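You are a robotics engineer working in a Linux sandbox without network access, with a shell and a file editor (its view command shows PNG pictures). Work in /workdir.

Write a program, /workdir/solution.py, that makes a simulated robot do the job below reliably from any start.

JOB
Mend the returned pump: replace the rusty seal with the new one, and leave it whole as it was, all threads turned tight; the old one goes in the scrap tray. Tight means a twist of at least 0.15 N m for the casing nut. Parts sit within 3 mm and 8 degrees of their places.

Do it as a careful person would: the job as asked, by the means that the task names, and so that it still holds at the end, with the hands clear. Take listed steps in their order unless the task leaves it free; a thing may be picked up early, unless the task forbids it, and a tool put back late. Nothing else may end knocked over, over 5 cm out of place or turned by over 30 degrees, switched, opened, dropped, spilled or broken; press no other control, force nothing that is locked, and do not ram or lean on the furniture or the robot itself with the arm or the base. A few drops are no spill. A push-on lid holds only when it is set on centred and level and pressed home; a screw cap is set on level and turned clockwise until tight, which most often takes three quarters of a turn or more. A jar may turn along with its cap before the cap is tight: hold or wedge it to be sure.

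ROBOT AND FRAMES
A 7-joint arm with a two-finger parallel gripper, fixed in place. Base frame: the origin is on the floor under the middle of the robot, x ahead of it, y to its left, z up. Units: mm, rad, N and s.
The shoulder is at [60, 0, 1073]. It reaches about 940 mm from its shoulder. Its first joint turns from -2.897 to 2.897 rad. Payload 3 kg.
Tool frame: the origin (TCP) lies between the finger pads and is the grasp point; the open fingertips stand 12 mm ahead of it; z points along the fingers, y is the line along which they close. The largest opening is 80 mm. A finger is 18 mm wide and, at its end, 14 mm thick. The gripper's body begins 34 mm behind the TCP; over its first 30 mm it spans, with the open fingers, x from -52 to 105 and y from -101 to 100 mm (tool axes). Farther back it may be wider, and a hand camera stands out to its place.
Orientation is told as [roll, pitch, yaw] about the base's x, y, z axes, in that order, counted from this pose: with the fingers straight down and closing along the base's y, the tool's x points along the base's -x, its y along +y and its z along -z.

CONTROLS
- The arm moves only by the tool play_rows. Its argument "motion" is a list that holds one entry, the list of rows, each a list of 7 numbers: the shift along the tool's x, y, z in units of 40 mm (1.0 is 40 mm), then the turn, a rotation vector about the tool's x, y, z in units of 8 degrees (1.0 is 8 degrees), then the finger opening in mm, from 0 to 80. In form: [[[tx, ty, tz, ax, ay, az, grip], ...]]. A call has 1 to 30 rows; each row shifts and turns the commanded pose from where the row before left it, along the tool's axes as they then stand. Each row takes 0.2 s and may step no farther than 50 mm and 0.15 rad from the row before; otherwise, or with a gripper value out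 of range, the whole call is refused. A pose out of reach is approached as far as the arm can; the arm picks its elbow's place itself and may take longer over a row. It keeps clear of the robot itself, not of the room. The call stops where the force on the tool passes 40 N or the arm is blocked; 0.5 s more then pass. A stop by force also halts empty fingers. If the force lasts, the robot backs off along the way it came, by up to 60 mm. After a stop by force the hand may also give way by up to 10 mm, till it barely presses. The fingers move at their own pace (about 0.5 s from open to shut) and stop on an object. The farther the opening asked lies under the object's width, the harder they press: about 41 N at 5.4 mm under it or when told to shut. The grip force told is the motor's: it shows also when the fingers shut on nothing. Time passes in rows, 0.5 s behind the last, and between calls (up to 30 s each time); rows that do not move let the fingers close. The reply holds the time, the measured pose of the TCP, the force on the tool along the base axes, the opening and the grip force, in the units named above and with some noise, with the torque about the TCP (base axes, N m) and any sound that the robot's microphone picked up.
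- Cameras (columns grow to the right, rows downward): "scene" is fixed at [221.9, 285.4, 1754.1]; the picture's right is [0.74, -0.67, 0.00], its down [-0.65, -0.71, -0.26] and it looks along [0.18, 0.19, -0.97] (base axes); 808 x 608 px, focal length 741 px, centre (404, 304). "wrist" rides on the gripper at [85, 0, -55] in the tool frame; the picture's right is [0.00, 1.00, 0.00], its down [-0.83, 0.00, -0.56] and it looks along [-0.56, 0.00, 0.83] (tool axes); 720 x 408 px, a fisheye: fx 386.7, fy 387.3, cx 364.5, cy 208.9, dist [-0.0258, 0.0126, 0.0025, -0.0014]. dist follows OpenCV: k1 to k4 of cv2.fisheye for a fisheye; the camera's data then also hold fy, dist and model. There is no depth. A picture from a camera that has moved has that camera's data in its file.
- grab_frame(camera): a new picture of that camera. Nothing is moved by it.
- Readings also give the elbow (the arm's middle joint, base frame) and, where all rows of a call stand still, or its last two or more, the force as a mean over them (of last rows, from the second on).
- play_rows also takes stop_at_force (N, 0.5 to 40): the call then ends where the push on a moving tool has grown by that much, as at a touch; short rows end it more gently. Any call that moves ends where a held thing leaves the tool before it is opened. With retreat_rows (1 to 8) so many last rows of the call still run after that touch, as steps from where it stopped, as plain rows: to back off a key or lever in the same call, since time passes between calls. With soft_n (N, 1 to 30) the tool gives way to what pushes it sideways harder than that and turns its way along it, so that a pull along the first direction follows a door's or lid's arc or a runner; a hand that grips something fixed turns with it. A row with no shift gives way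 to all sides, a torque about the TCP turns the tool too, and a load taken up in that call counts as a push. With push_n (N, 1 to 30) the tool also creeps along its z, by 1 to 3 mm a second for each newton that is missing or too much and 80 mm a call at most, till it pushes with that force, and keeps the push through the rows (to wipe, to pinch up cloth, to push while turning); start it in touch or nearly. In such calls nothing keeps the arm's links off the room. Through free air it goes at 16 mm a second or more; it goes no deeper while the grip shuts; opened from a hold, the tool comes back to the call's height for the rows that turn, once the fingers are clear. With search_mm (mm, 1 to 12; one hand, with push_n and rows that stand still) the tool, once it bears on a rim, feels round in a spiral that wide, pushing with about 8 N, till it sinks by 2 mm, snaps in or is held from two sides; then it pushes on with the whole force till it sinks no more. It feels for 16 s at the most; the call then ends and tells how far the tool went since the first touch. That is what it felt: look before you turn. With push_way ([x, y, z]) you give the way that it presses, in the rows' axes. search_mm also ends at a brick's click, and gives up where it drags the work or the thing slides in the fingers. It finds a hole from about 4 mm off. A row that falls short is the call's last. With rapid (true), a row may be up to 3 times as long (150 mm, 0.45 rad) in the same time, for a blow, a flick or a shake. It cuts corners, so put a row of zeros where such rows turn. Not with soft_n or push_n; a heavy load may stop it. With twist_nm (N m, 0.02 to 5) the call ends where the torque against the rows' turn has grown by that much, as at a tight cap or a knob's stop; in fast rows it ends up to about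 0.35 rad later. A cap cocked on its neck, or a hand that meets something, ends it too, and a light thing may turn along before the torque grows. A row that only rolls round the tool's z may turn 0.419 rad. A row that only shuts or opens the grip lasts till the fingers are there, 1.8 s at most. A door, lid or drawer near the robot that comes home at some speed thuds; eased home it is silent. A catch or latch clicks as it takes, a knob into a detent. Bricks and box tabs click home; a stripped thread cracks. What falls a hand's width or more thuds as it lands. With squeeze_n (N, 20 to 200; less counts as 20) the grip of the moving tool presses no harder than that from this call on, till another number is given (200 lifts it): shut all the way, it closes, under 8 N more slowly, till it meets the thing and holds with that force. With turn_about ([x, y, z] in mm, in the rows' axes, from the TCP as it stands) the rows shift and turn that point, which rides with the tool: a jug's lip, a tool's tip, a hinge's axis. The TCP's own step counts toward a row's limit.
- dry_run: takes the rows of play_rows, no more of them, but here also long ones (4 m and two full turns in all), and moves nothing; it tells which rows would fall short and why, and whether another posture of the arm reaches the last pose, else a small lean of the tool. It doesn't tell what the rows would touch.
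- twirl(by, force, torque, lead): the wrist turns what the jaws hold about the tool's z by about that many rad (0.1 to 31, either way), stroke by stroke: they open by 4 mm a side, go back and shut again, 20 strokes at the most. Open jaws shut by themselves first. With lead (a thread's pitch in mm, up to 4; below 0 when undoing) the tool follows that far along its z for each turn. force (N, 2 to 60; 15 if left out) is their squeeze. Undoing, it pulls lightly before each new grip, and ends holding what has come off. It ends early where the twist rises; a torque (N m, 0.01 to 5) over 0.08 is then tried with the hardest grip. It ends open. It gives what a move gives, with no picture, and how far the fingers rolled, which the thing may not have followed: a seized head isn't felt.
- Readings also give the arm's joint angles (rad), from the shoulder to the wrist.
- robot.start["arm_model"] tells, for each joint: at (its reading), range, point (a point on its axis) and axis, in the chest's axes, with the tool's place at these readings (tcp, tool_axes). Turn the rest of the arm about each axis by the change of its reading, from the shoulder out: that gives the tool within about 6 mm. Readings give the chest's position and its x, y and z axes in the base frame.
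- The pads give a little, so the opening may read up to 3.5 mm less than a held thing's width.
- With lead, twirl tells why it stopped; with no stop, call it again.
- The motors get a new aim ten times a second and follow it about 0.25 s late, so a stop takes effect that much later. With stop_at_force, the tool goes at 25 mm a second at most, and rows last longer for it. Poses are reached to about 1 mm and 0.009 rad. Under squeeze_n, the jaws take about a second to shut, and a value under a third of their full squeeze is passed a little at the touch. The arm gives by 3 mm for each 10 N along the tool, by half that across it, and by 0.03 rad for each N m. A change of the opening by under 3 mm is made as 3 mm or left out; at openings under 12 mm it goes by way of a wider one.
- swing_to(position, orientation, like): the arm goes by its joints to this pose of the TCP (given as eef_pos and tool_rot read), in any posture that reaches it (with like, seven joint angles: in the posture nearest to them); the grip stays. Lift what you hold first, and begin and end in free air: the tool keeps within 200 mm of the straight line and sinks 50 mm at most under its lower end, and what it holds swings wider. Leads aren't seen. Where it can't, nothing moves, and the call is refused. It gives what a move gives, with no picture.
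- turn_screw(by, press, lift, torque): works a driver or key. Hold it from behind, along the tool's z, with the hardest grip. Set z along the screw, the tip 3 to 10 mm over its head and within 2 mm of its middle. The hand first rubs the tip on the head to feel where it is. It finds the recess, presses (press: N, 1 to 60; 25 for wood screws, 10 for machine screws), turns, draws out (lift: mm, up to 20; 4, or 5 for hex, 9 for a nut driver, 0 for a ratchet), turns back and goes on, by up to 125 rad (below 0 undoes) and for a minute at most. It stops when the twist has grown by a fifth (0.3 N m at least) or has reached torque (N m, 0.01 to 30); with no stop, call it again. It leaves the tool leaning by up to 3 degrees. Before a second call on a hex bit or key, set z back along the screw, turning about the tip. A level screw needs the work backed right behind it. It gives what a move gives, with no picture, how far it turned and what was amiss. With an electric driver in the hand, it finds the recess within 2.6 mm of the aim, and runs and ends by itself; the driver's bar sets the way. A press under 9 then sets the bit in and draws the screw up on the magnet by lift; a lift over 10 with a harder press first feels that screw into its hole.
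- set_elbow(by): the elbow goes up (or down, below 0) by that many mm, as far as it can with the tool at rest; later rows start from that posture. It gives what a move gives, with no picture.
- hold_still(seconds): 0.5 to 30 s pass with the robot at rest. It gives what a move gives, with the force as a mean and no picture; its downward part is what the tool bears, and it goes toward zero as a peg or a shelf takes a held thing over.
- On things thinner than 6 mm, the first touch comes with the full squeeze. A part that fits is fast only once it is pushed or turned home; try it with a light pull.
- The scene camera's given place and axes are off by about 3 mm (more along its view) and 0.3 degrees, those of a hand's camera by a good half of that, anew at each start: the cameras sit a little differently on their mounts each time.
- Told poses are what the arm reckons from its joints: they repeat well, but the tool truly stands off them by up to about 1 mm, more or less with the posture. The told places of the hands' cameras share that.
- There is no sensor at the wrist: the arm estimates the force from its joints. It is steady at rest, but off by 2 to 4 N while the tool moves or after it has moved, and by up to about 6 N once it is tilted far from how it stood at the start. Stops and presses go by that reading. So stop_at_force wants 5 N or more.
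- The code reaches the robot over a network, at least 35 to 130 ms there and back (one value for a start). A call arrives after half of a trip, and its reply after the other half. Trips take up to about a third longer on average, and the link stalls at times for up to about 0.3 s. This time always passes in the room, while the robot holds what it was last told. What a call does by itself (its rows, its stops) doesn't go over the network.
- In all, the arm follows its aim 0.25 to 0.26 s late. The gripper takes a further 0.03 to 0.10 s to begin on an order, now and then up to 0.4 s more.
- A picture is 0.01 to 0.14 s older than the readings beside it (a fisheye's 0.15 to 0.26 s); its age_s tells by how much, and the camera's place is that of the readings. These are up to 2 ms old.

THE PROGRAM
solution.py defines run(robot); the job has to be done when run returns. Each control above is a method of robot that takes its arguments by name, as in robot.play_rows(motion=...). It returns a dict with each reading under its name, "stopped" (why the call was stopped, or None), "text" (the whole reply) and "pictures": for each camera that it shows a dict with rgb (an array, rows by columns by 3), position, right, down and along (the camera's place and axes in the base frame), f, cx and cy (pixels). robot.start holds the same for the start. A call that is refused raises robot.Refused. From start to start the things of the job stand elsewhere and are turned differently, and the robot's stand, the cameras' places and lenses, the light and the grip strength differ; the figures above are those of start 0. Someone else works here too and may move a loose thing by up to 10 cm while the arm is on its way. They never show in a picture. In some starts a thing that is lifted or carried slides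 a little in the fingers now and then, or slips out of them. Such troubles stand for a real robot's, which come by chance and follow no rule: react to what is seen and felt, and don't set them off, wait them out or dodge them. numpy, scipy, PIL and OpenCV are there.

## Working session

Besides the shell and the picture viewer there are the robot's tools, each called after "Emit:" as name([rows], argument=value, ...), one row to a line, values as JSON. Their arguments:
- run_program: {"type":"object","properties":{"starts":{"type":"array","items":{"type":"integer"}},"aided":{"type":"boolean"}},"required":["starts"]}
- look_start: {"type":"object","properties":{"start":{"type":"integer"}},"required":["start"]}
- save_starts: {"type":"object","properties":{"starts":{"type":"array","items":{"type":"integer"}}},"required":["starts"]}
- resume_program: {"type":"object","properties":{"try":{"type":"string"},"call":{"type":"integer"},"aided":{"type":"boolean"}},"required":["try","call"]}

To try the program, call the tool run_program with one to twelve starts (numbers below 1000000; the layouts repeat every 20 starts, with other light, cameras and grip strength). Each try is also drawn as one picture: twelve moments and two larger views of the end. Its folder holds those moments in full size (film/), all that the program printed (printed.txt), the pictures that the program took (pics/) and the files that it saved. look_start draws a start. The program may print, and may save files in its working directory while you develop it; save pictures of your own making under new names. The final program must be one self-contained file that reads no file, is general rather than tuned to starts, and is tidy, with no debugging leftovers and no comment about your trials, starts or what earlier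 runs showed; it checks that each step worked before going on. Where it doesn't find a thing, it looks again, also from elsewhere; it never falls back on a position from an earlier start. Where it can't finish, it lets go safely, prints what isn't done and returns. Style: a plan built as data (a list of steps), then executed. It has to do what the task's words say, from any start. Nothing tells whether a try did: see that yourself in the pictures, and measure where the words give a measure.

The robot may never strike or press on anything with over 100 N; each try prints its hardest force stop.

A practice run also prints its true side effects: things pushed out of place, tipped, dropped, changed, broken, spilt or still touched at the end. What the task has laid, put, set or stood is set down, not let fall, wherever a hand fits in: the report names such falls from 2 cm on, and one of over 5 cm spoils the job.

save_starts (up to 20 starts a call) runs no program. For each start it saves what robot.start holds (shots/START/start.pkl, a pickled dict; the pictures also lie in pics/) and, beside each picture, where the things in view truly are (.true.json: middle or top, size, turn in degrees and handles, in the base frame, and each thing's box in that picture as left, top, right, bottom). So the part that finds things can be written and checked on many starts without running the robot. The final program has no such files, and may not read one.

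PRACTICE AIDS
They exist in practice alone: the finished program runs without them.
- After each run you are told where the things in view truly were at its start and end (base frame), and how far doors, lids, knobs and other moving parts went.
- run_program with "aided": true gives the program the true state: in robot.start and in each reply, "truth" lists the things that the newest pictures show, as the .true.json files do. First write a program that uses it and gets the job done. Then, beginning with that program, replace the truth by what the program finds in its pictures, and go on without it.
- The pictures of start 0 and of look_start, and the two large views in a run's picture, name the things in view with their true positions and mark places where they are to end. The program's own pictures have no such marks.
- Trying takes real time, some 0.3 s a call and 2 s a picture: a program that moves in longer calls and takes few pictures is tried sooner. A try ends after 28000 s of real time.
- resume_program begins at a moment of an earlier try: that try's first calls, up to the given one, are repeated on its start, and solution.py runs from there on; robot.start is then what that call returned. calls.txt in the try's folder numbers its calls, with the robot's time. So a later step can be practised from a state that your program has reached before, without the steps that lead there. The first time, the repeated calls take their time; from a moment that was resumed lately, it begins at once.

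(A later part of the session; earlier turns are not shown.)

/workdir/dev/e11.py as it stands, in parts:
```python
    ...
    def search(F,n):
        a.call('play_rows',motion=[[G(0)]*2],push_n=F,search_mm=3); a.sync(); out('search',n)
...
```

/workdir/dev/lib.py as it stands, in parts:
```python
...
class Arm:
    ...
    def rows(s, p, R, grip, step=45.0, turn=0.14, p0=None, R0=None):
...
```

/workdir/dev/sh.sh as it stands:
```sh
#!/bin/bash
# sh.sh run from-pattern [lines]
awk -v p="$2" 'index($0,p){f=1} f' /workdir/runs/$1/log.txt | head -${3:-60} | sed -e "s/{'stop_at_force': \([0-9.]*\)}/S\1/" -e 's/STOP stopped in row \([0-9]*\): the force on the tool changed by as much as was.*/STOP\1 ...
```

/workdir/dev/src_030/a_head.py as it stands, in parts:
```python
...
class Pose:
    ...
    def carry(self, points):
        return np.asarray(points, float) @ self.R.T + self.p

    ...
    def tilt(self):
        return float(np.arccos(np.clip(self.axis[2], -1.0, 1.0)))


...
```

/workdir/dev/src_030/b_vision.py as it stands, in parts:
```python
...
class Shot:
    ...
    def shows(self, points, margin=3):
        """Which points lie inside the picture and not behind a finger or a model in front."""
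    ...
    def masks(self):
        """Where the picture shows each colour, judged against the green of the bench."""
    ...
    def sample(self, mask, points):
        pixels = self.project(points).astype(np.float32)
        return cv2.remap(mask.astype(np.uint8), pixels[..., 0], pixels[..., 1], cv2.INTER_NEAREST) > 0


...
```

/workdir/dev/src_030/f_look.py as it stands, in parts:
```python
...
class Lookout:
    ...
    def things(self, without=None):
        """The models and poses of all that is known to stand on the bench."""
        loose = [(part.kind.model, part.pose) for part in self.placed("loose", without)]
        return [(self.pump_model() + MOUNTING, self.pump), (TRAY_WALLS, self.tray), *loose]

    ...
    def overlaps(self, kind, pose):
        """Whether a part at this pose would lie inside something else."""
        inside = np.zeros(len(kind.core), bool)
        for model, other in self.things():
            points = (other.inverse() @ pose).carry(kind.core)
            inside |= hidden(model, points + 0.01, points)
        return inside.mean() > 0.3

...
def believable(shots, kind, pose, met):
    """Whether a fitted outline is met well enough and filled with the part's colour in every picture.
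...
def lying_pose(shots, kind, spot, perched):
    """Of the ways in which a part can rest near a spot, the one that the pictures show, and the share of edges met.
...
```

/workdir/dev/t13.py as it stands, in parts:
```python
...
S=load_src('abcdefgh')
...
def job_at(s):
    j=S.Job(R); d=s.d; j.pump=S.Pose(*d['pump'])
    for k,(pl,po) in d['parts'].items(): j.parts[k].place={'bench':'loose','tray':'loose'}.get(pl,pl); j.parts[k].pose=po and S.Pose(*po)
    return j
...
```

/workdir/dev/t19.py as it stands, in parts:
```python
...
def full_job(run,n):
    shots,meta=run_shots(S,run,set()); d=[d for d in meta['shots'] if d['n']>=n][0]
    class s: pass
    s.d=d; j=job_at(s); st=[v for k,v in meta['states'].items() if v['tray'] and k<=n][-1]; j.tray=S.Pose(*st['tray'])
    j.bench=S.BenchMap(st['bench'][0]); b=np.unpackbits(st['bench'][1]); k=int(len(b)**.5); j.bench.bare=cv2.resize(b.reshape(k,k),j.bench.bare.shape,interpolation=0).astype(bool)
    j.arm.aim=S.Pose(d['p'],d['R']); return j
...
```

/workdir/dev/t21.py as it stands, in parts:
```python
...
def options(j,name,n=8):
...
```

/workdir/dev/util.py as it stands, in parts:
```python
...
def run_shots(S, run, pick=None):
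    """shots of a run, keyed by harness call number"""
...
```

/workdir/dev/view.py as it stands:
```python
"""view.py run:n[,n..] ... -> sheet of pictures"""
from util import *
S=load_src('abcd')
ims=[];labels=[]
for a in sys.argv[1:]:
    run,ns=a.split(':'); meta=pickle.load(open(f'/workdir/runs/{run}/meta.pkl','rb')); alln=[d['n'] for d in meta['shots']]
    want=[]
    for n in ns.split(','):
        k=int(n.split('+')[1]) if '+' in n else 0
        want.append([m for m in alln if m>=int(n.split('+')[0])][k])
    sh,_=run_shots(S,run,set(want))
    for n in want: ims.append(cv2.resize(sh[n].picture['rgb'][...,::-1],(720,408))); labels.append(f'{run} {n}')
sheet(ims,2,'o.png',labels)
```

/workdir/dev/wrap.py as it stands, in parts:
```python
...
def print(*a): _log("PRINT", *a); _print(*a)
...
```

View /workdir/runs/031_start27/film.png

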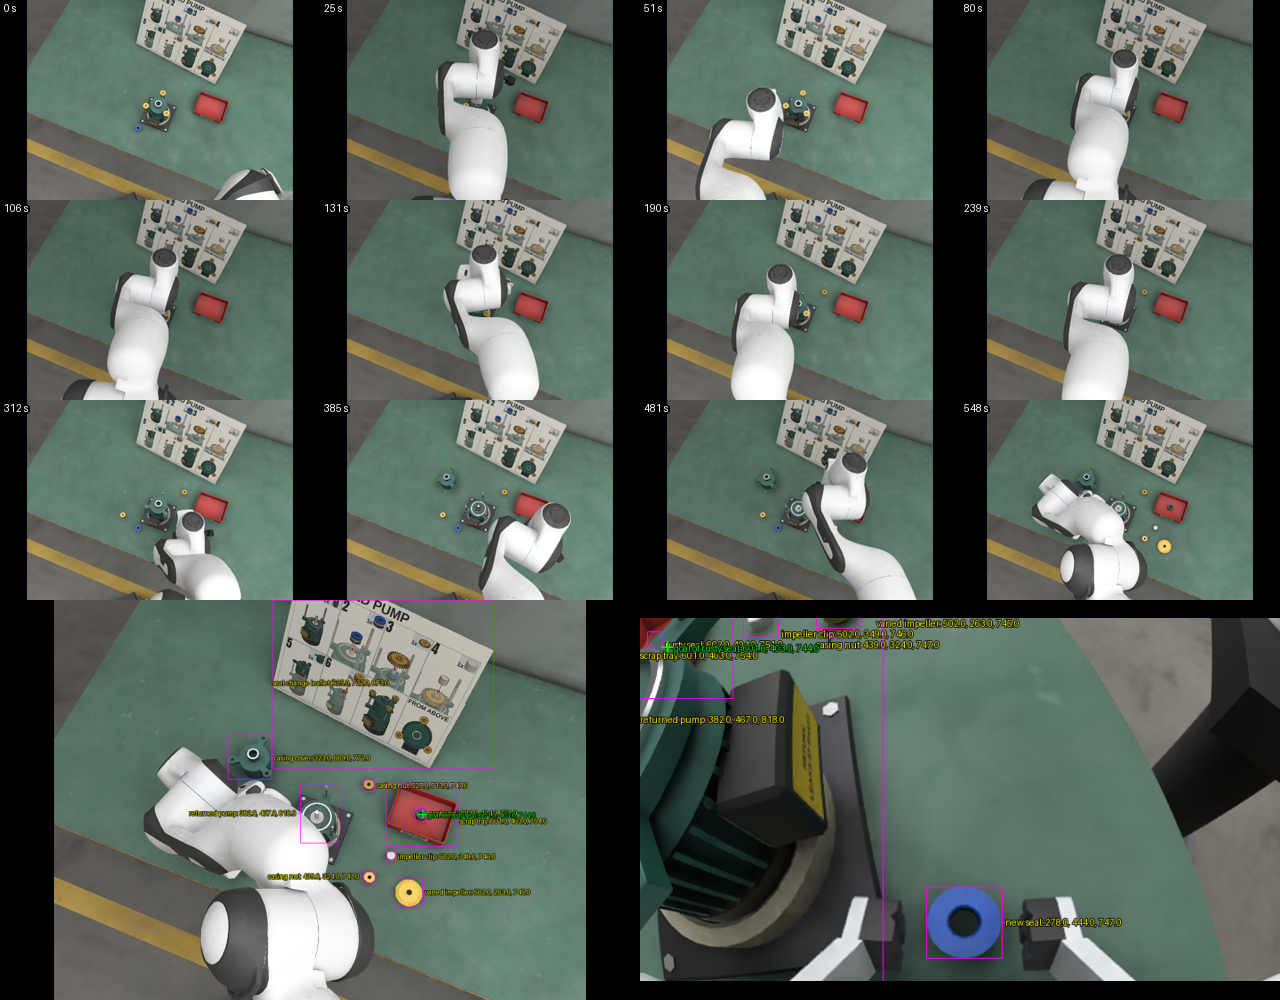

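```bash
cd /workdir/dev && ./sh.sh 030_start36 "STEP ('screw_on', 'nut 2')" 60 130 | grep -v "^  #" | cut -c1-130 | head -24; grep -n "STEP\|<release" ../runs/030_start36/log.txt | cut -c1-110 | head -30
```

```text
STEP ('screw_on', 'nut 2') call 734 real 1383
  FIT lying_pose pics[739, 744] p[356.65,512.15,739.36] d[-1.67,0.48,-1.12] yaw0.15 tilt2.2 met0.15 
  FIT lying_pose pics[739, 744] p[368.53,512.91,751.63] d[-0.61,-0.54,0.05] yaw-76.32 tilt90.9 met0.32 
  FIT lying_pose pics[739, 744] p[352.19,516.38,750.05] d[-1.24,-0.17,-1.54] yaw57.01 tilt93.2 met0.27 
  FIT lying_pose pics[739, 744] p[368.53,512.91,751.55] d[0.54,2.63,-0.04] yaw-76.94 tilt90.5 met0.35 
  FIT lying_pose pics[739, 744] p[355.28,513.87,753.21] d[-0.26,0.81,-1.07] yaw179.94 tilt177.9 met0.15 
 <identify=0.00 nut 2 lost [367.2,517.96,752.25] tilt89.7 | casing nut:[486,431,883]/y114/t0 casing nut:[362,511,751]/y-77/t90 cas
  FIT lying_pose pics[752, 757] p[494.6,284.11,740.73] d[0.79,-0.28,0.24] yaw-0.01 tilt1.3 met0.74 
  FIT lying_pose pics[752, 757] p[498.66,275.31,749.53] d[0.02,-0.32,-2.06] yaw-156.47 tilt87.4 met0.26 
  FIT lying_pose pics[752, 757] p[487.97,290.22,751.02] d[-0.97,0.96,-0.56] yaw41.95 tilt90.3 met0.23 
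  FIT lying_pose pics[752, 757] p[500.22,275.91,749.71] d[-1.24,-0.83,-1.87] yaw-148.21 tilt89.2 met0.27 
  FIT lying_pose pics[752, 757] p[495.24,283.41,755.95] d[-1.34,0.41,1.66] yaw180.00 tilt176.4 met0.29 
 <identify=0.00 nut 2 lost [367.2,517.96,752.25] tilt89.7 | casing nut:[486,431,883]/y114/t0 casing nut:[362,511,751]/y-77/t90 cas
  FIT lying_pose pics[762, 767] p[780.75,477.07,740.41] d[-0.94,-0.76,-0.08] yaw0.00 tilt0.7 met0.03 
  FIT lying_pose pics[762, 767] p[800.83,485.22,751.57] d[0.38,1.16,-0.01] yaw-142.65 tilt82.5 met0.11 
  FIT lying_pose pics[762, 767] p[784.47,466.87,751.75] d[-0.4,-0.14,0.17] yaw-143.30 tilt93.9 met0.12 
  FIT lying_pose pics[762, 767] p[781.59,467.06,751.44] d[-3.56,-0.64,-0.14] yaw-141.89 tilt80.6 met0.15 
  FIT lying_pose pics[762, 767] p[795.73,488.07,755.17] d[0.16,1.91,0.89] yaw-179.99 tilt178.0 met0.05 
 <identify=0.00 nut 2 lost [367.2,517.96,752.25] tilt89.7 | casing nut:[486,431,883]/y114/t0 casing nut:[362,511,751]/y-77/t90 cas
  FIT lying_pose pics[775, 779] p[410.03,386.79,874.21] d[-4.8,-0.91,-1.87] yaw0.04 tilt6.0 met0.03 
  FIT lying_pose pics[775, 779] p[483.71,427.71,887.17] d[0.93,-0.22,-0.01] yaw-86.34 tilt87.0 met0.12 
  FIT lying_pose pics[775, 779] p[466.88,418.06,888.53] d[-1.64,1.9,1.35] yaw112.99 tilt94.2 met0.09 
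  FIT lying_pose pics[775, 779] p[483.03,426.53,888.8] d[0.48,0.38,1.62] yaw-105.32 tilt88.6 met0.17 
  FIT lying_pose pics[775, 779] p[411.88,390.61,883.5] d[-2.95,2.91,-6.38] yaw179.68 tilt170.7 met0.06 
1:STEP ('survey',) call 0 real 0
24:STEP ('take_off', 'nut 1') call 36 real 39
56: <release nut 1 loose [597.31,440.27,740.48] tilt0.4 | casing nut:[597,440,747]/y103/t0 casing nut:[406,408
58:STEP ('take_off', 'nut 2') call 66 real 160
126: <release nut 2 loose [367.2,517.96,752.25] tilt89.7 | casing nut:[597,440,747]/y103/t0 casing nut:[362,51
128:STEP ('take_off', 'nut 3') call 128 real 315
186:STEP ('take_off', 'cover') call 178 real 444
206: <release cover loose [548.38,216.71,741.18] tilt0.3 | casing cover:[556,225,772]/y-45/t0 returned pump:[4
208:STEP ('take_off', 'clip') call 196 real 466
261:STEP ('take_off', 'impeller') call 238 real 511
281: <release impeller loose [272.65,479.34,740.98] tilt0.3 | vaned impeller:[272,479,745]/y-44/t0 returned pu
283:STEP ('scrap', 'rusty seal') call 256 real 532
304: <release rusty seal loose [535.33,540.44,744.48] tilt0.4 | rusty seal:[535,541,751]/y-44/t0 returned pump
320:STEP ('fit_on_shaft', 'new seal') call 291 real 572
402: <release new seal pump [452.75,396.39,835.43] tilt0.2 | new seal:[452,396,842]/y-123/t0 returned pump:[45
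417:STEP ('fit_on_shaft', 'impeller') call 375 real 684
511: <release impeller pump [452.94,395.45,845.77] tilt0.1 | vaned impeller:[452,396,850]/y-43/t0 returned pum
525:STEP ('fit_on_shaft', 'clip') call 446 real 795
592: <release clip pump [451.91,396.05,857.22] tilt0.2 | impeller clip:[452,395,864]/y-5/t0 returned pump:[452
607:STEP ('fit_cover', 'cover') call 515 real 902
818: <release cover pump [453.04,396.31,831.59] tilt0.3 | casing cover:[460,404,862]/y-44/t0 returned pump:[45
823:STEP ('screw_on', 'nut 1') call 645 real 1122
914: <release nut 1 pump [485.64,430.21,882.8] tilt0.0 | casing nut:[486,430,889]/y172/t0 casing nut:[362,511,
931:STEP ('screw_on', 'nut 2') call 734 real 1383
3632:STEP ('recover',) call 3204 real 4195
```

```bash
cd /workdir/dev && cat > t24.py <<'EOF'
from t19 import *
run='030_start36'; ns=(739,744)
shots,meta=run_shots(S,run,set(ns)); rows=[]
j=job_at(shots[739]); j.tray=S.Pose(*[v for v in meta['states'].values() if v['tray']][-1]['tray'])
ss=[shots[n] for n in ns]
for s in ss: s.in_front=j.things()
pose,met=S.lying_pose(ss,S.NUT,np.array([362,511,j.level]),False); print(pose.p,met,S.believable(ss,S.NUT,pose,met),j.overlaps(S.NUT,pose), {k:(p.place,None if p.pose is None else np.round(p.pose.p)) for k,p in j.parts.items()})
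for s in ss:
    pts=pose.carry(S.NUT.core); print(s.sample(s.masks['brass'],pts[None]).mean(), s.shows(pts).mean())
    im=np.asarray(s.picture['rgb']).astype(np.uint8)[...,::-1].copy(); m=np.repeat(s.masks['brass'][...,None],3,2).astype(np.uint8)*255
    rows.append(np.hstack([im,m]))
cv2.imwrite('o.png',cv2.resize(np.vstack(rows),None,fx=0.7,fy=0.7))
EOF
python3 t24.py
```

```text
[368.54080512 512.90878529 751.60637011] 0.3332242393335284 True True {'nut 1': ('pump', array([487., 431., 876.])), 'nut 2': ('lost', array([367., 518., 752.])), 'nut 3': ('loose', array([369., 513., 752.])), 'cover': ('pump', array([452., 396., 830.])), 'clip': ('pump', array([453., 396., 856.])), 'impeller': ('pump', array([453., 396., 845.])), 'rusty seal': ('loose', array([535., 541., 744.])), 'new seal': ('pump', array([453., 396., 831.]))}
1.0 0.0
1.0 0.0
```

View /workdir/dev/o.png

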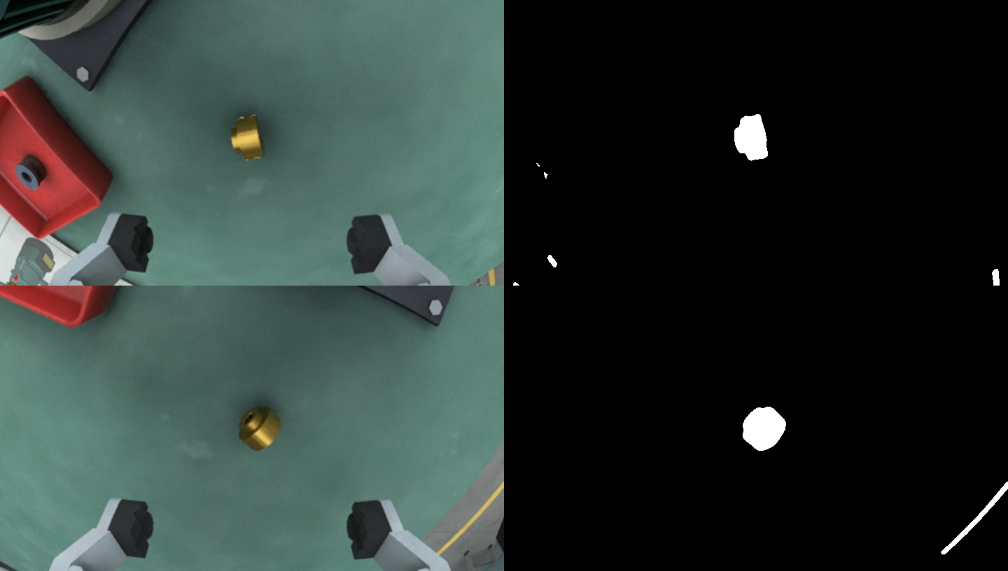

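```bash
cd /workdir/dev && sed -i 's/ns=(739,744)/ns=(752,757)/; s/shots\[739\]/shots[752]/; s/\[362,511,j.level\]/[494,284,j.level]/' t24.py && python3 t24.py | cut -c1-100; grep -n "<identify=1\|<find" ../runs/030_start36/log.txt | cut -c1-100 | head -40
```

```text
[494.61880416 284.13838601 740.73103233] 0.7549106832532562 True True {'nut 1': ('pump', array([487.
1.0 1.0
1.0 1.0
22: <identify=1.00 new seal loose [626.0,345.85,740.5] tilt0.0 | new seal:[626,346,747]/y-123/t0 ret
23: <find new seal loose [626.0,345.85,740.5] tilt0.0 | new seal:[626,346,747]/y-123/t0 returned pum
105: <identify=1.00 nut 2 loose [378.96,429.67,751.36] tilt88.3 | casing nut:[597,440,747]/y103/t0 c
106: <find nut 2 loose [378.96,429.67,751.36] tilt88.3 | casing nut:[597,440,747]/y103/t0 casing nut
184: <identify=1.00 nut 3 loose [368.6,512.69,751.69] tilt90.7 | casing nut:[597,440,747]/y103/t0 ca
185: <find nut 3 loose [368.6,512.69,751.69] tilt90.7 | casing nut:[597,440,747]/y103/t0 casing nut:
229: <find clip pump [451.82,395.59,918.38] tilt0.1 | impeller clip:[452,396,864]/y-45/t0 returned p
259: <identify=1.00 clip loose [342.62,429.5,740.09] tilt0.0 | impeller clip:[342,429,746]/y-127/t0 
260: <find clip loose [342.62,429.5,740.09] tilt0.0 | impeller clip:[342,429,746]/y-127/t0 returned 
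318: <identify=1.00 rusty seal loose [535.44,540.98,744.15] tilt0.0 | rusty seal:[535,541,751]/y-44/
319: <find rusty seal loose [535.44,540.98,744.15] tilt0.0 | rusty seal:[535,541,751]/y-44/t0 return
352: <identify=1.00 new seal loose [624.78,344.91,740.68] tilt0.0 | new seal:[624,345,747]/y-123/t0 
353: <find new seal loose [624.78,344.91,740.68] tilt0.0 | new seal:[624,345,747]/y-123/t0 returned 
472: <identify=1.00 impeller loose [273.1,478.39,740.59] tilt0.0 | vaned impeller:[273,478,745]/y-44
473: <find impeller loose [273.1,478.39,740.59] tilt0.0 | vaned impeller:[273,478,745]/y-44/t0 retur
556: <identify=1.00 clip loose [342.48,429.63,740.36] tilt0.0 | impeller clip:[342,430,746]/y-126/t0
557: <find clip loose [342.48,429.63,740.36] tilt0.0 | impeller clip:[342,430,746]/y-126/t0 returned
655: <identify=1.00 cover loose [549.63,216.38,740.45] tilt0.0 | casing cover:[557,225,772]/y-44/t0 
656: <find cover loose [549.63,216.38,740.45] tilt0.0 | casing cover:[557,225,772]/y-44/t0 returned 
737: <identify=1.00 cover loose [550.12,216.82,740.49] tilt0.0 | casing cover:[558,225,772]/y-44/t0 
738: <find cover loose [550.12,216.82,740.49] tilt0.0 | casing cover:[558,225,772]/y-44/t0 returned 
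786: <identify=1.00 cover loose [549.51,216.82,740.14] tilt0.0 | casing cover:[557,225,772]/y-44/t0 
787: <find cover loose [549.51,216.82,740.14] tilt0.0 | casing cover:[557,225,772]/y-44/t0 returned 
854: <identify=1.00 nut 1 loose [553.07,435.33,740.39] tilt0.0 | casing nut:[553,435,747]/y135/t0 ca
855: <find nut 1 loose [553.07,435.33,740.39] tilt0.0 | casing nut:[553,435,747]/y135/t0 casing nut:
879: <find nut 1 pump [486.0,430.79,916.47] tilt0.2 | casing nut:[486,430,889]/y-180/t0 casing nut:[
1275: <find nut 2 lost [367.2,517.96,752.25] tilt89.7 | casing nut:[486,431,883]/y114/t0 casing nut:
1608: <find nut 2 lost [367.2,517.96,752.25] tilt89.7 | casing nut:[486,431,883]/y114/t0 casing nut:
1953: <find nut 2 lost [367.2,517.96,752.25] tilt89.7 | casing nut:[486,431,883]/y114/t0 casing nut:
2298: <find nut 2 lost [367.2,517.96,752.25] tilt89.7 | casing nut:[486,431,883]/y114/t0 casing nut:
2631: <find nut 2 lost [367.2,517.96,752.25] tilt89.7 | casing nut:[486,431,883]/y114/t0 casing nut:
2964: <find nut 2 lost [367.2,517.96,752.25] tilt89.7 | casing nut:[486,431,883]/y114/t0 casing nut:
3297: <find nut 2 lost [367.2,517.96,752.25] tilt89.7 | casing nut:[486,431,883]/y114/t0 casing nut:
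3630: <find nut 2 lost [367.2,517.96,752.25] tilt89.7 | casing nut:[486,431,883]/y114/t0 casing nut:
```

View /workdir/dev/o.png

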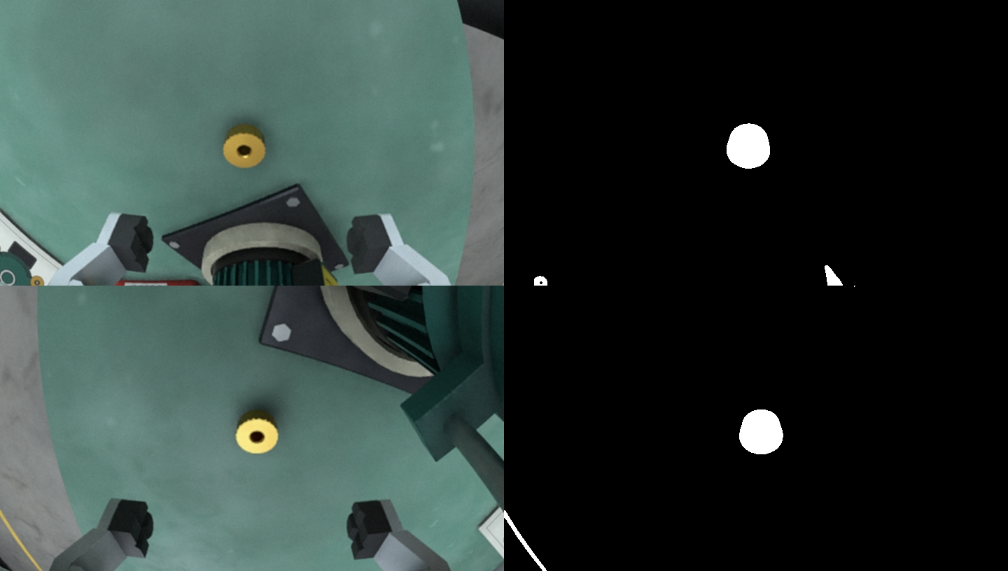

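```bash
cd /workdir/dev && cat > roll.py <<'EOF'
import glob,pickle,re,numpy as np
NM={"nut": "casing nut", "cover": "casing cover", "clip": "impeller clip", "impeller": "vaned impeller"}
out={}
for f in sorted(glob.glob('/workdir/runs/0[23]*/log.txt')):
    if int(f.split('/')[-2][:3])<26: continue
    L=open(f).read().split('\n')
    for i,l in enumerate(L):
        if 'slipped' in l:
            name=l[6:].split(':')[0].split(' ',1)[1]; real=not any(x.startswith('INJECT') for x in L[max(0,i-5):i])
            call=[x for x in L[:i] if x.startswith('  #')][-1]; p=np.array(eval(re.search(r' p(\[.*?\])',call).group(1)))
            m=next((m for m in L[i+1:] if m.startswith(' <find')),'')
            g=re.match(r' <find (.*?) (loose|bench|pump|lost|tray) (\[.*?\]) tilt(\S+)',m)
            if not g: continue
            q=np.array(eval(g.group(3)))
            out.setdefault((name.split()[0] if 'seal' not in name else name,real),[]).append(f"{p[2]-740:.0f}:"+(f"{np.hypot(*(q-p)[:2]):.0f}/t{float(g.group(4)):.0f}" if g.group(2) in('loose','bench') else g.group(2)))
for k,v in sorted(out.items()): print(k,len(v),' '.join(v))
EOF
python3 roll.py
```

```text
('clip', False) 16 200:126/t180 199:223/t90 200:108/t89 200:27/t180 200:478/t88 200:99/t177 200:2/t0 93:1/t0 200:47/t0 192:pump 213:24/t0 213:21/t0 183:pump 213:33/t0 213:2/t0 160:0/t0
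('cover', False) 17 217:lost 101:162/t138 195:33/t179 234:183/t179 101:176/t137 235:21/t0 169:pump 234:118/t0 235:156/t0 235:4/t0 235:4/t0 137:2/t0 248:122/t0 207:0/t0 247:132/t0 235:127/t0 235:2/t0
('cover', True) 2 166:pump 241:1/t0
('impeller', False) 16 200:lost 91:5/t0 182:lost 200:pump 199:22/t179 200:13/t179 200:36/t0 199:42/t0 160:1/t0 200:119/t0 160:1/t0 200:pump 200:112/t11 200:82/t8 92:1/t0 213:0/t0
('impeller', True) 2 173:0/t0 162:1/t0
('new seal', False) 7 200:133/t0 212:5/t0 238:62/t178 181:pump 181:pump 169:2/t0 213:21/t0
('nut', False) 37 200:22/t0 200:153/t180 200:1/t0 199:1/t0 200:11/t91 200:13/t0 200:lost 200:30/t0 200:12/t90 200:38/t0 200:pump 200:39/t0 200:141/t179 200:9/t90 162:7/t180 200:33/t0 200:7/t0 200:5/t0 200:pump 200:19/t0 213:26/t11 200:29/t0 200:6/t180 200:7/t0 200:5/t91 200:lost 200:lost 200:lost 200:6/t0 212:248/t0 213:296/t91 213:11/t0 194:pump 200:59/t0 200:10/t0 199:18/t0 160:1/t0
('nut', True) 9 69:6/t89 176:pump 117:61/t179 62:0/t91 41:1/t0 50:1/t0 39:1/t0 199:8/t91 200:10/t88
('rusty seal', False) 11 201:36/t179 200:103/t178 152:pump 200:57/t179 199:51/t90 212:pump 152:pump 200:255/t92 197:356/t91 200:70/t0 212:45/t86
```

```bash
cd /workdir/dev && grep -n -B9 -m1 "did not get" ../runs/030_start30/log.txt | cut -c1-260; grep "<identify\|<find" ../runs/030_start30/log.txt | cut -c1-150 | head -8; ./sh.sh 030_start34 "INJECT rusty" 40 150 | grep -v "^  #" | head -14
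```

```text
76-  FIT lying_pose pics[] p[779.9,553.8,751.55] d[0.0,0.0,0.0] yaw105.00 tilt90.0 met0.00 
77-  FIT lying_pose pics[] p[780.58,552.14,751.55] d[0.0,0.0,0.0] yaw120.00 tilt90.0 met0.00 
78-  FIT lying_pose pics[] p[786.56,555.59,754.25] d[0.0,0.0,0.0] yaw180.00 tilt180.0 met0.00 
79- <identify=0.00 nut 1 lost [534.47,521.92,926.75] tilt0.1 | casing nut:[421,905,751]/y69/t90 casing nut:[512,444,883]/y-45/t0 casing nut:[571,385,883]/y-45/t0 returned pump:[559,431,818]/y-45/t0
80-  #96 rows11  t181.4 p[695.3,264.0,1070.4] a[0.1,-1.0,0.4] r[0.004,0.548,-0.869] F[0.8,-1.6,-0.1] m0.17 w80.1/0.1 q[0.37,-0.18,1.02] e1282  
81-  #101 rows24  t186.0 p[676.3,305.7,1069.4] a[79.9,-192.0,-0.6] r[-0.005,0.549,-0.321] F[1.7,-1.3,-1.0] m0.2 w80.1/0.1 q[0.36,-0.06,0.77] e1161  ['out of reach, approached as far as the arm can: row 5 (row 5: the arm is stretched; short by 8.0 mm and 0.087 
82-  #102 rows20  t186.8 p[675.0,306.3,1069.6] a[78.6,-191.4,-0.4] r[-0.004,0.548,-0.304] F[2.6,-1.9,-1.5] m0.07 w80.1/0.1 q[0.36,-0.05,0.75] e1164  ['out of reach, approached as far as the arm can: row 1 (row 1: the arm is stretched; short by 9.0 mm and 0.105
83-  #103 rows20  t187.7 p[674.1,306.8,1069.6] a[77.7,-190.9,-0.4] r[0.0,0.548,-0.288] F[1.1,-1.2,-0.7] m0.34 w80.1/0.1 q[0.35,-0.01,0.74] e1168  ['out of reach, approached as far as the arm can: row 1 (row 1: the arm is stretched; short by 9.0 mm and 0.105 ra
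84- <find nut 1 lost [534.47,521.92,926.75] tilt0.1 | casing nut:[421,905,751]/y69/t90 casing nut:[512,444,883]/y-45/t0 casing nut:[571,385,883]/y-45/t0 returned pump:[559,431,818]/y-45/t0
85:PRINT take_off nut 1: the hand did not get to its place
 <identify=1.00 new seal loose [441.01,515.19,740.69] tilt0.0 | new seal:[441,515,747]/y-131/t0 returned pump:[559,431,818]/y-45/t0
 <find new seal loose [441.01,515.19,740.69] tilt0.0 | new seal:[441,515,747]/y-131/t0 returned pump:[559,431,818]/y-45/t0
 <identify=0.00 nut 1 lost [534.47,521.92,926.75] tilt0.1 | casing nut:[421,905,751]/y69/t90 casing nut:[512,444,883]/y-45/t0 casing nut:[571,385,883]
 <identify=0.00 nut 1 lost [534.47,521.92,926.75] tilt0.1 | casing nut:[421,905,751]/y69/t90 casing nut:[512,444,883]/y-45/t0 casing nut:[571,385,883]
 <find nut 1 lost [534.47,521.92,926.75] tilt0.1 | casing nut:[421,905,751]/y69/t90 casing nut:[512,444,883]/y-45/t0 casing nut:[571,385,883]/y-45/t0 
 <identify=0.00 nut 1 lost [534.47,521.92,926.75] tilt0.1 | casing nut:[421,905,751]/y69/t90 casing nut:[512,444,883]/y-45/t0 casing nut:[571,385,883]
 <identify=0.00 nut 1 lost [534.47,521.92,926.75] tilt0.1 | casing nut:[421,905,751]/y69/t90 casing nut:[512,444,883]/y-45/t0 casing nut:[571,385,883]
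 <find nut 1 lost [534.47,521.92,926.75] tilt0.1 | casing nut:[421,905,751]/y69/t90 casing nut:[512,444,883]/y-45/t0 casing nut:[571,385,883]/y-45/t0 
INJECT rusty seal at [29.0,75.0,213.0]
PRINT scrap rusty seal: the part slipped out of the fingers
  FIT lying_pose pics[266, 271] p[427.8,578.81,739.4] d[-1.53,-0.12,-0.55] yaw0.01 tilt2.8 met0.23 
  FIT lying_pose pics[266, 271] p[436.36,576.79,752.43] d[-1.3,-0.83,-0.03] yaw-85.55 tilt84.7 met0.19 
  FIT lying_pose pics[266, 271] p[434.84,551.17,752.13] d[1.08,-2.49,-0.33] yaw144.04 tilt85.6 met0.41 
  FIT lying_pose pics[266, 271] p[420.4,576.71,751.82] d[-2.17,1.16,-0.64] yaw106.56 tilt97.9 met0.28 
 <identify=1.00 rusty seal loose [434.84,551.17,752.13] tilt85.6 | rusty seal:[434,592,746]/y-120/t90
 <find rusty seal loose [434.84,551.17,752.13] tilt85.6 | rusty seal:[434,592,746]/y-120/t90
 <examine rusty seal lost [434.84,551.17,752.13] tilt85.6 | rusty seal:[434,592,746]/y-120/t90
PRINT scrap rusty seal: there is no room for the hand at the rusty seal
  FIT height_on_pump pics[278] p[415.97,502.62,852.25] d[-0.04,0.07,0.69] yaw45.41 tilt0.0 met0.18 
  FIT height_on_pump pics[278] p[415.82,502.47,851.64] d[-0.2,-0.09,0.08] yaw45.38 tilt4.9 met0.18 
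 <height_on_pump rusty seal lost [434.84,551.17,752.13] tilt85.6 | rusty seal:[434,592,746]/y-120/t90
  FIT lying_pose pics[282, 287] p[439.55,541.66,745.17] d[1.24,-0.89,-0.79] yaw0.00 tilt0.6 met0.27 
```

```bash
cd /workdir/dev && grep -n "<identify\|FIT lying" ../runs/030_start34/log.txt | awk '/identify/{print prev; print} {prev=$0}' | grep -A1 -B1 "rusty" | cut -c1-130 | head -24; python3 view.py 030_start34:258,030_start34:266,030_start34:271,030_start34:282 2>&1 | tail -3; ls ../runs/030_start34/pics | sed -n '100,140p' | grep png | tr '\n' ' '
```

```text
309:  FIT lying_pose pics[266, 271] p[420.4,576.71,751.82] d[-2.17,1.16,-0.64] yaw106.56 tilt97.9 met0.28 
310: <identify=1.00 rusty seal loose [434.84,551.17,752.13] tilt85.6 | rusty seal:[434,592,746]/y-120/t90 returned pump:[417,502,8
328:  FIT lying_pose pics[282, 287] p[424.71,560.64,758.43] d[-1.35,0.38,-0.03] yaw-11.07 tilt89.0 met0.49 
329: <identify=1.00 rusty seal loose [424.71,560.64,758.43] tilt89.0 | rusty seal:[434,592,746]/y-120/t90 returned pump:[417,502,8
348:  FIT lying_pose pics[298, 304] p[422.12,550.91,756.32] d[-1.2,0.15,-2.13] yaw-8.26 tilt92.5 met0.43 
349: <identify=0.00 rusty seal lost [424.71,560.64,758.43] tilt89.0 | rusty seal:[434,592,746]/y-120/t90 returned pump:[417,502,81
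360:  FIT lying_pose pics[312, 317] p[427.47,587.84,752.26] d[0.16,0.77,-0.2] yaw84.89 tilt89.2 met0.32 
361: <identify=1.00 rusty seal loose [440.16,588.71,753.29] tilt96.8 | rusty seal:[434,592,746]/y-120/t90 returned pump:[417,502,8
379:  FIT lying_pose pics[328, 333] p[421.09,589.07,755.46] d[-0.21,0.82,3.01] yaw95.90 tilt103.1 met0.36 
380: <identify=1.00 rusty seal loose [421.09,589.07,755.46] tilt103.1 | rusty seal:[434,592,746]/y-120/t90 returned pump:[417,502,
398:  FIT lying_pose pics[344, 349] p[440.39,589.5,753.47] d[1.41,1.24,1.01] yaw-99.42 tilt96.6 met0.42 
399: <identify=1.00 rusty seal loose [440.39,589.5,753.47] tilt96.6 | rusty seal:[434,592,746]/y-120/t90 returned pump:[417,502,81
413:  FIT lying_pose pics[357, 362] p[427.63,593.59,747.12] d[1.39,4.44,-5.34] yaw75.05 tilt84.8 met0.54 
414: <identify=1.00 rusty seal loose [427.63,593.59,747.12] tilt84.8 | rusty seal:[434,592,746]/y-120/t90 returned pump:[417,502,8
428:  FIT lying_pose pics[370, 375] p[436.51,589.44,751.72] d[0.12,0.79,-0.73] yaw-92.33 tilt86.5 met0.27 
429: <identify=1.00 rusty seal loose [440.33,588.82,753.02] tilt95.5 | rusty seal:[434,592,746]/y-120/t90 returned pump:[417,502,8
    run,ns=a.split(':'); meta=pickle.load(open(f'/workdir/runs/{run}/meta.pkl','rb')); alln=[d['n'] for d in meta['shots']]
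    ^^^^^^
ValueError: too many values to unpack (expected 2)
374_wrist.png 379_wrist.png 383_wrist.png 387_wrist.png 391_wrist.png 396_wrist.png 400_wrist.png 404_wrist.png 410_wrist.png 414_wrist.png 418_wrist.png 423_wrist.png 427_wrist.png 
```

```bash
cd /workdir/dev && python3 view.py 030_start34:266,271,357,362 2>&1 | tail -3; python3 - <<'EOF'
import pickle
m=pickle.load(open('/workdir/runs/030_start34/meta.pkl','rb'))
print([t for d in m['shots'] if d['n']==362 for t in d['truth'] if 'rusty' in t['name'] or 'tray' in t['name']])
EOF
```

```text
[{'name': 'rusty seal', 'centre': [434.0, 592.0, 746.0], 'size': [25.0, 25.0, 14.0], 'yaw': -120.0, 'tilt': 90, 'foot_top_z': [734.0, 759.0]}, {'name': 'scrap tray', 'centre': [489.0, 650.0, 754.0], 'size': [130.0, 100.0, 28.0], 'yaw': -20.0, 'tilt': 0, 'foot_top_z': [740.0, 768.0]}]
```

View /workdir/dev/o.png

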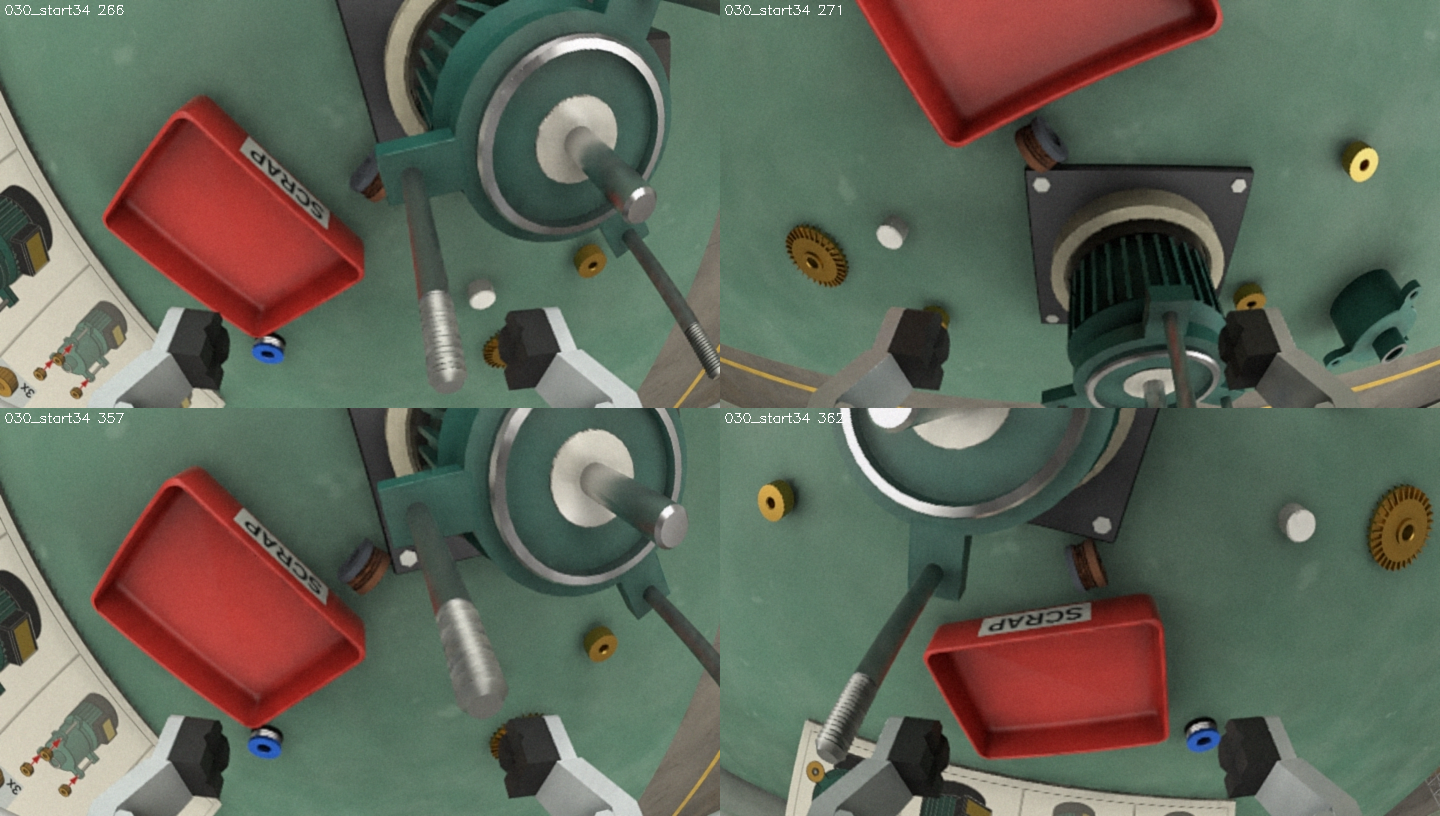

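```bash
cd /workdir/dev && cat > t25.py <<'EOF'
from t21 import *
j=full_job('030_start34',362)
shots,meta=run_shots(S,'030_start34',{357,362}); ss=list(shots.values())
j.parts['rusty seal'].place='lost'
for s in ss: s.in_front=j.things()
pose,met=S.lying_pose(ss,S.OLD_SEAL,np.array([430,590,j.level]),False); print(pose.p,np.degrees(pose.tilt),met,pose.carry(7*S.UP))
j.parts['rusty seal'].pose=pose; j.parts['rusty seal'].place='loose'
options(j,'rusty seal')
EOF
python3 t25.py
```

```text
[425.13197739 585.61366846 752.94443415] 84.63031915591266 0.406043362046164 [431.91491129 584.01282786 753.5995045 ]
grasps
   -0.0 -34.8 0.0 -0.23 ('hand', [414.0, 506.0, 812.0], [0.0, -80.0, -50.0])
   -0.2 -32.8 37.0 -0.23 ('hand', [422.0, 504.0, 818.0], [-21.0, -80.0, -50.0])
   0.2 -32.8 37.0 -3.37 ('hand', [422.0, 504.0, 818.0], [21.0, 80.0, -50.0])
   -0.35 -34.8 52.5 -3.37 ('hand', [414.0, 506.0, 815.0], [-21.0, 80.0, -50.0])
   0.35 -34.8 52.5 -0.23 ('hand', [414.0, 506.0, 815.0], [21.0, -80.0, -50.0])
   -0.5 -34.8 75.0 -0.23 ('hand', [413.0, 506.0, 819.0], [-31.0, -80.0, -50.0])
   0.55 -30.1 89.5 -3.37 ('hand', [410.0, 507.0, 823.0], [31.0, 80.0, -50.0])
   -0.6 -28.9 98.3 -0.23 ('hand', [407.0, 508.0, 823.0], [-31.0, -80.0, -50.0])
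   0.7 -23.5 112.0 -3.37 ('hand', [400.0, 509.0, 821.0], [31.0, 80.0, -50.0])
   0.85 -16.4 134.6 -3.37 ('hand', [394.0, 514.0, 798.0], [17.0, 77.0, -34.0])
   1.0 -11.2 163.6 -3.37 ('hand', [389.0, 515.0, 797.0], [17.0, 77.0, -34.0])
cramped_grasps
   -0.0 -9.1 10.0 -4.16 ('hand', [438.0, 527.0, 810.0], [51.0, 25.0, -48.0])
   -0.2 -11.5 9.4 -2.33 ('hand', [437.0, 524.0, 815.0], [-52.0, 45.0, -44.0])
   0.2 -8.8 13.3 -4.16 ('hand', [440.0, 524.0, 823.0], [73.0, 25.0, -48.0])
   -0.35 -9.1 12.5 -2.33 ('hand', [440.0, 527.0, 820.0], [-52.0, 45.0, -44.0])
   0.35 -2.3 8.9 -4.68 ('hand', [448.0, 540.0, 831.0], [73.0, -15.0, -48.0])
   -0.5 -14.8 9.5 -0.49 ('hand', [406.0, 560.0, 746.0], [9.0, -34.0, 12.0])
   0.55 -5.8 12.2 -4.16 ('hand', [412.0, 578.0, 745.0], [-9.0, 20.0, 12.0])
   -0.6 -9.4 9.5 -0.49 ('hand', [381.0, 510.0, 802.0], [-17.0, -89.0, -34.0])
   0.7 -7.8 13.9 -3.9 ('hand', [411.0, 576.0, 745.0], [-9.0, 20.0, 12.0])
   0.85 -9.4 14.5 -3.9 ('hand', [403.0, 565.0, 744.0], [-9.0, 34.0, 12.0])
   1.0 -3.8 18.5 -3.9 ('hand', [458.0, 607.0, 751.0], [-9.0, -34.0, 12.0])
```

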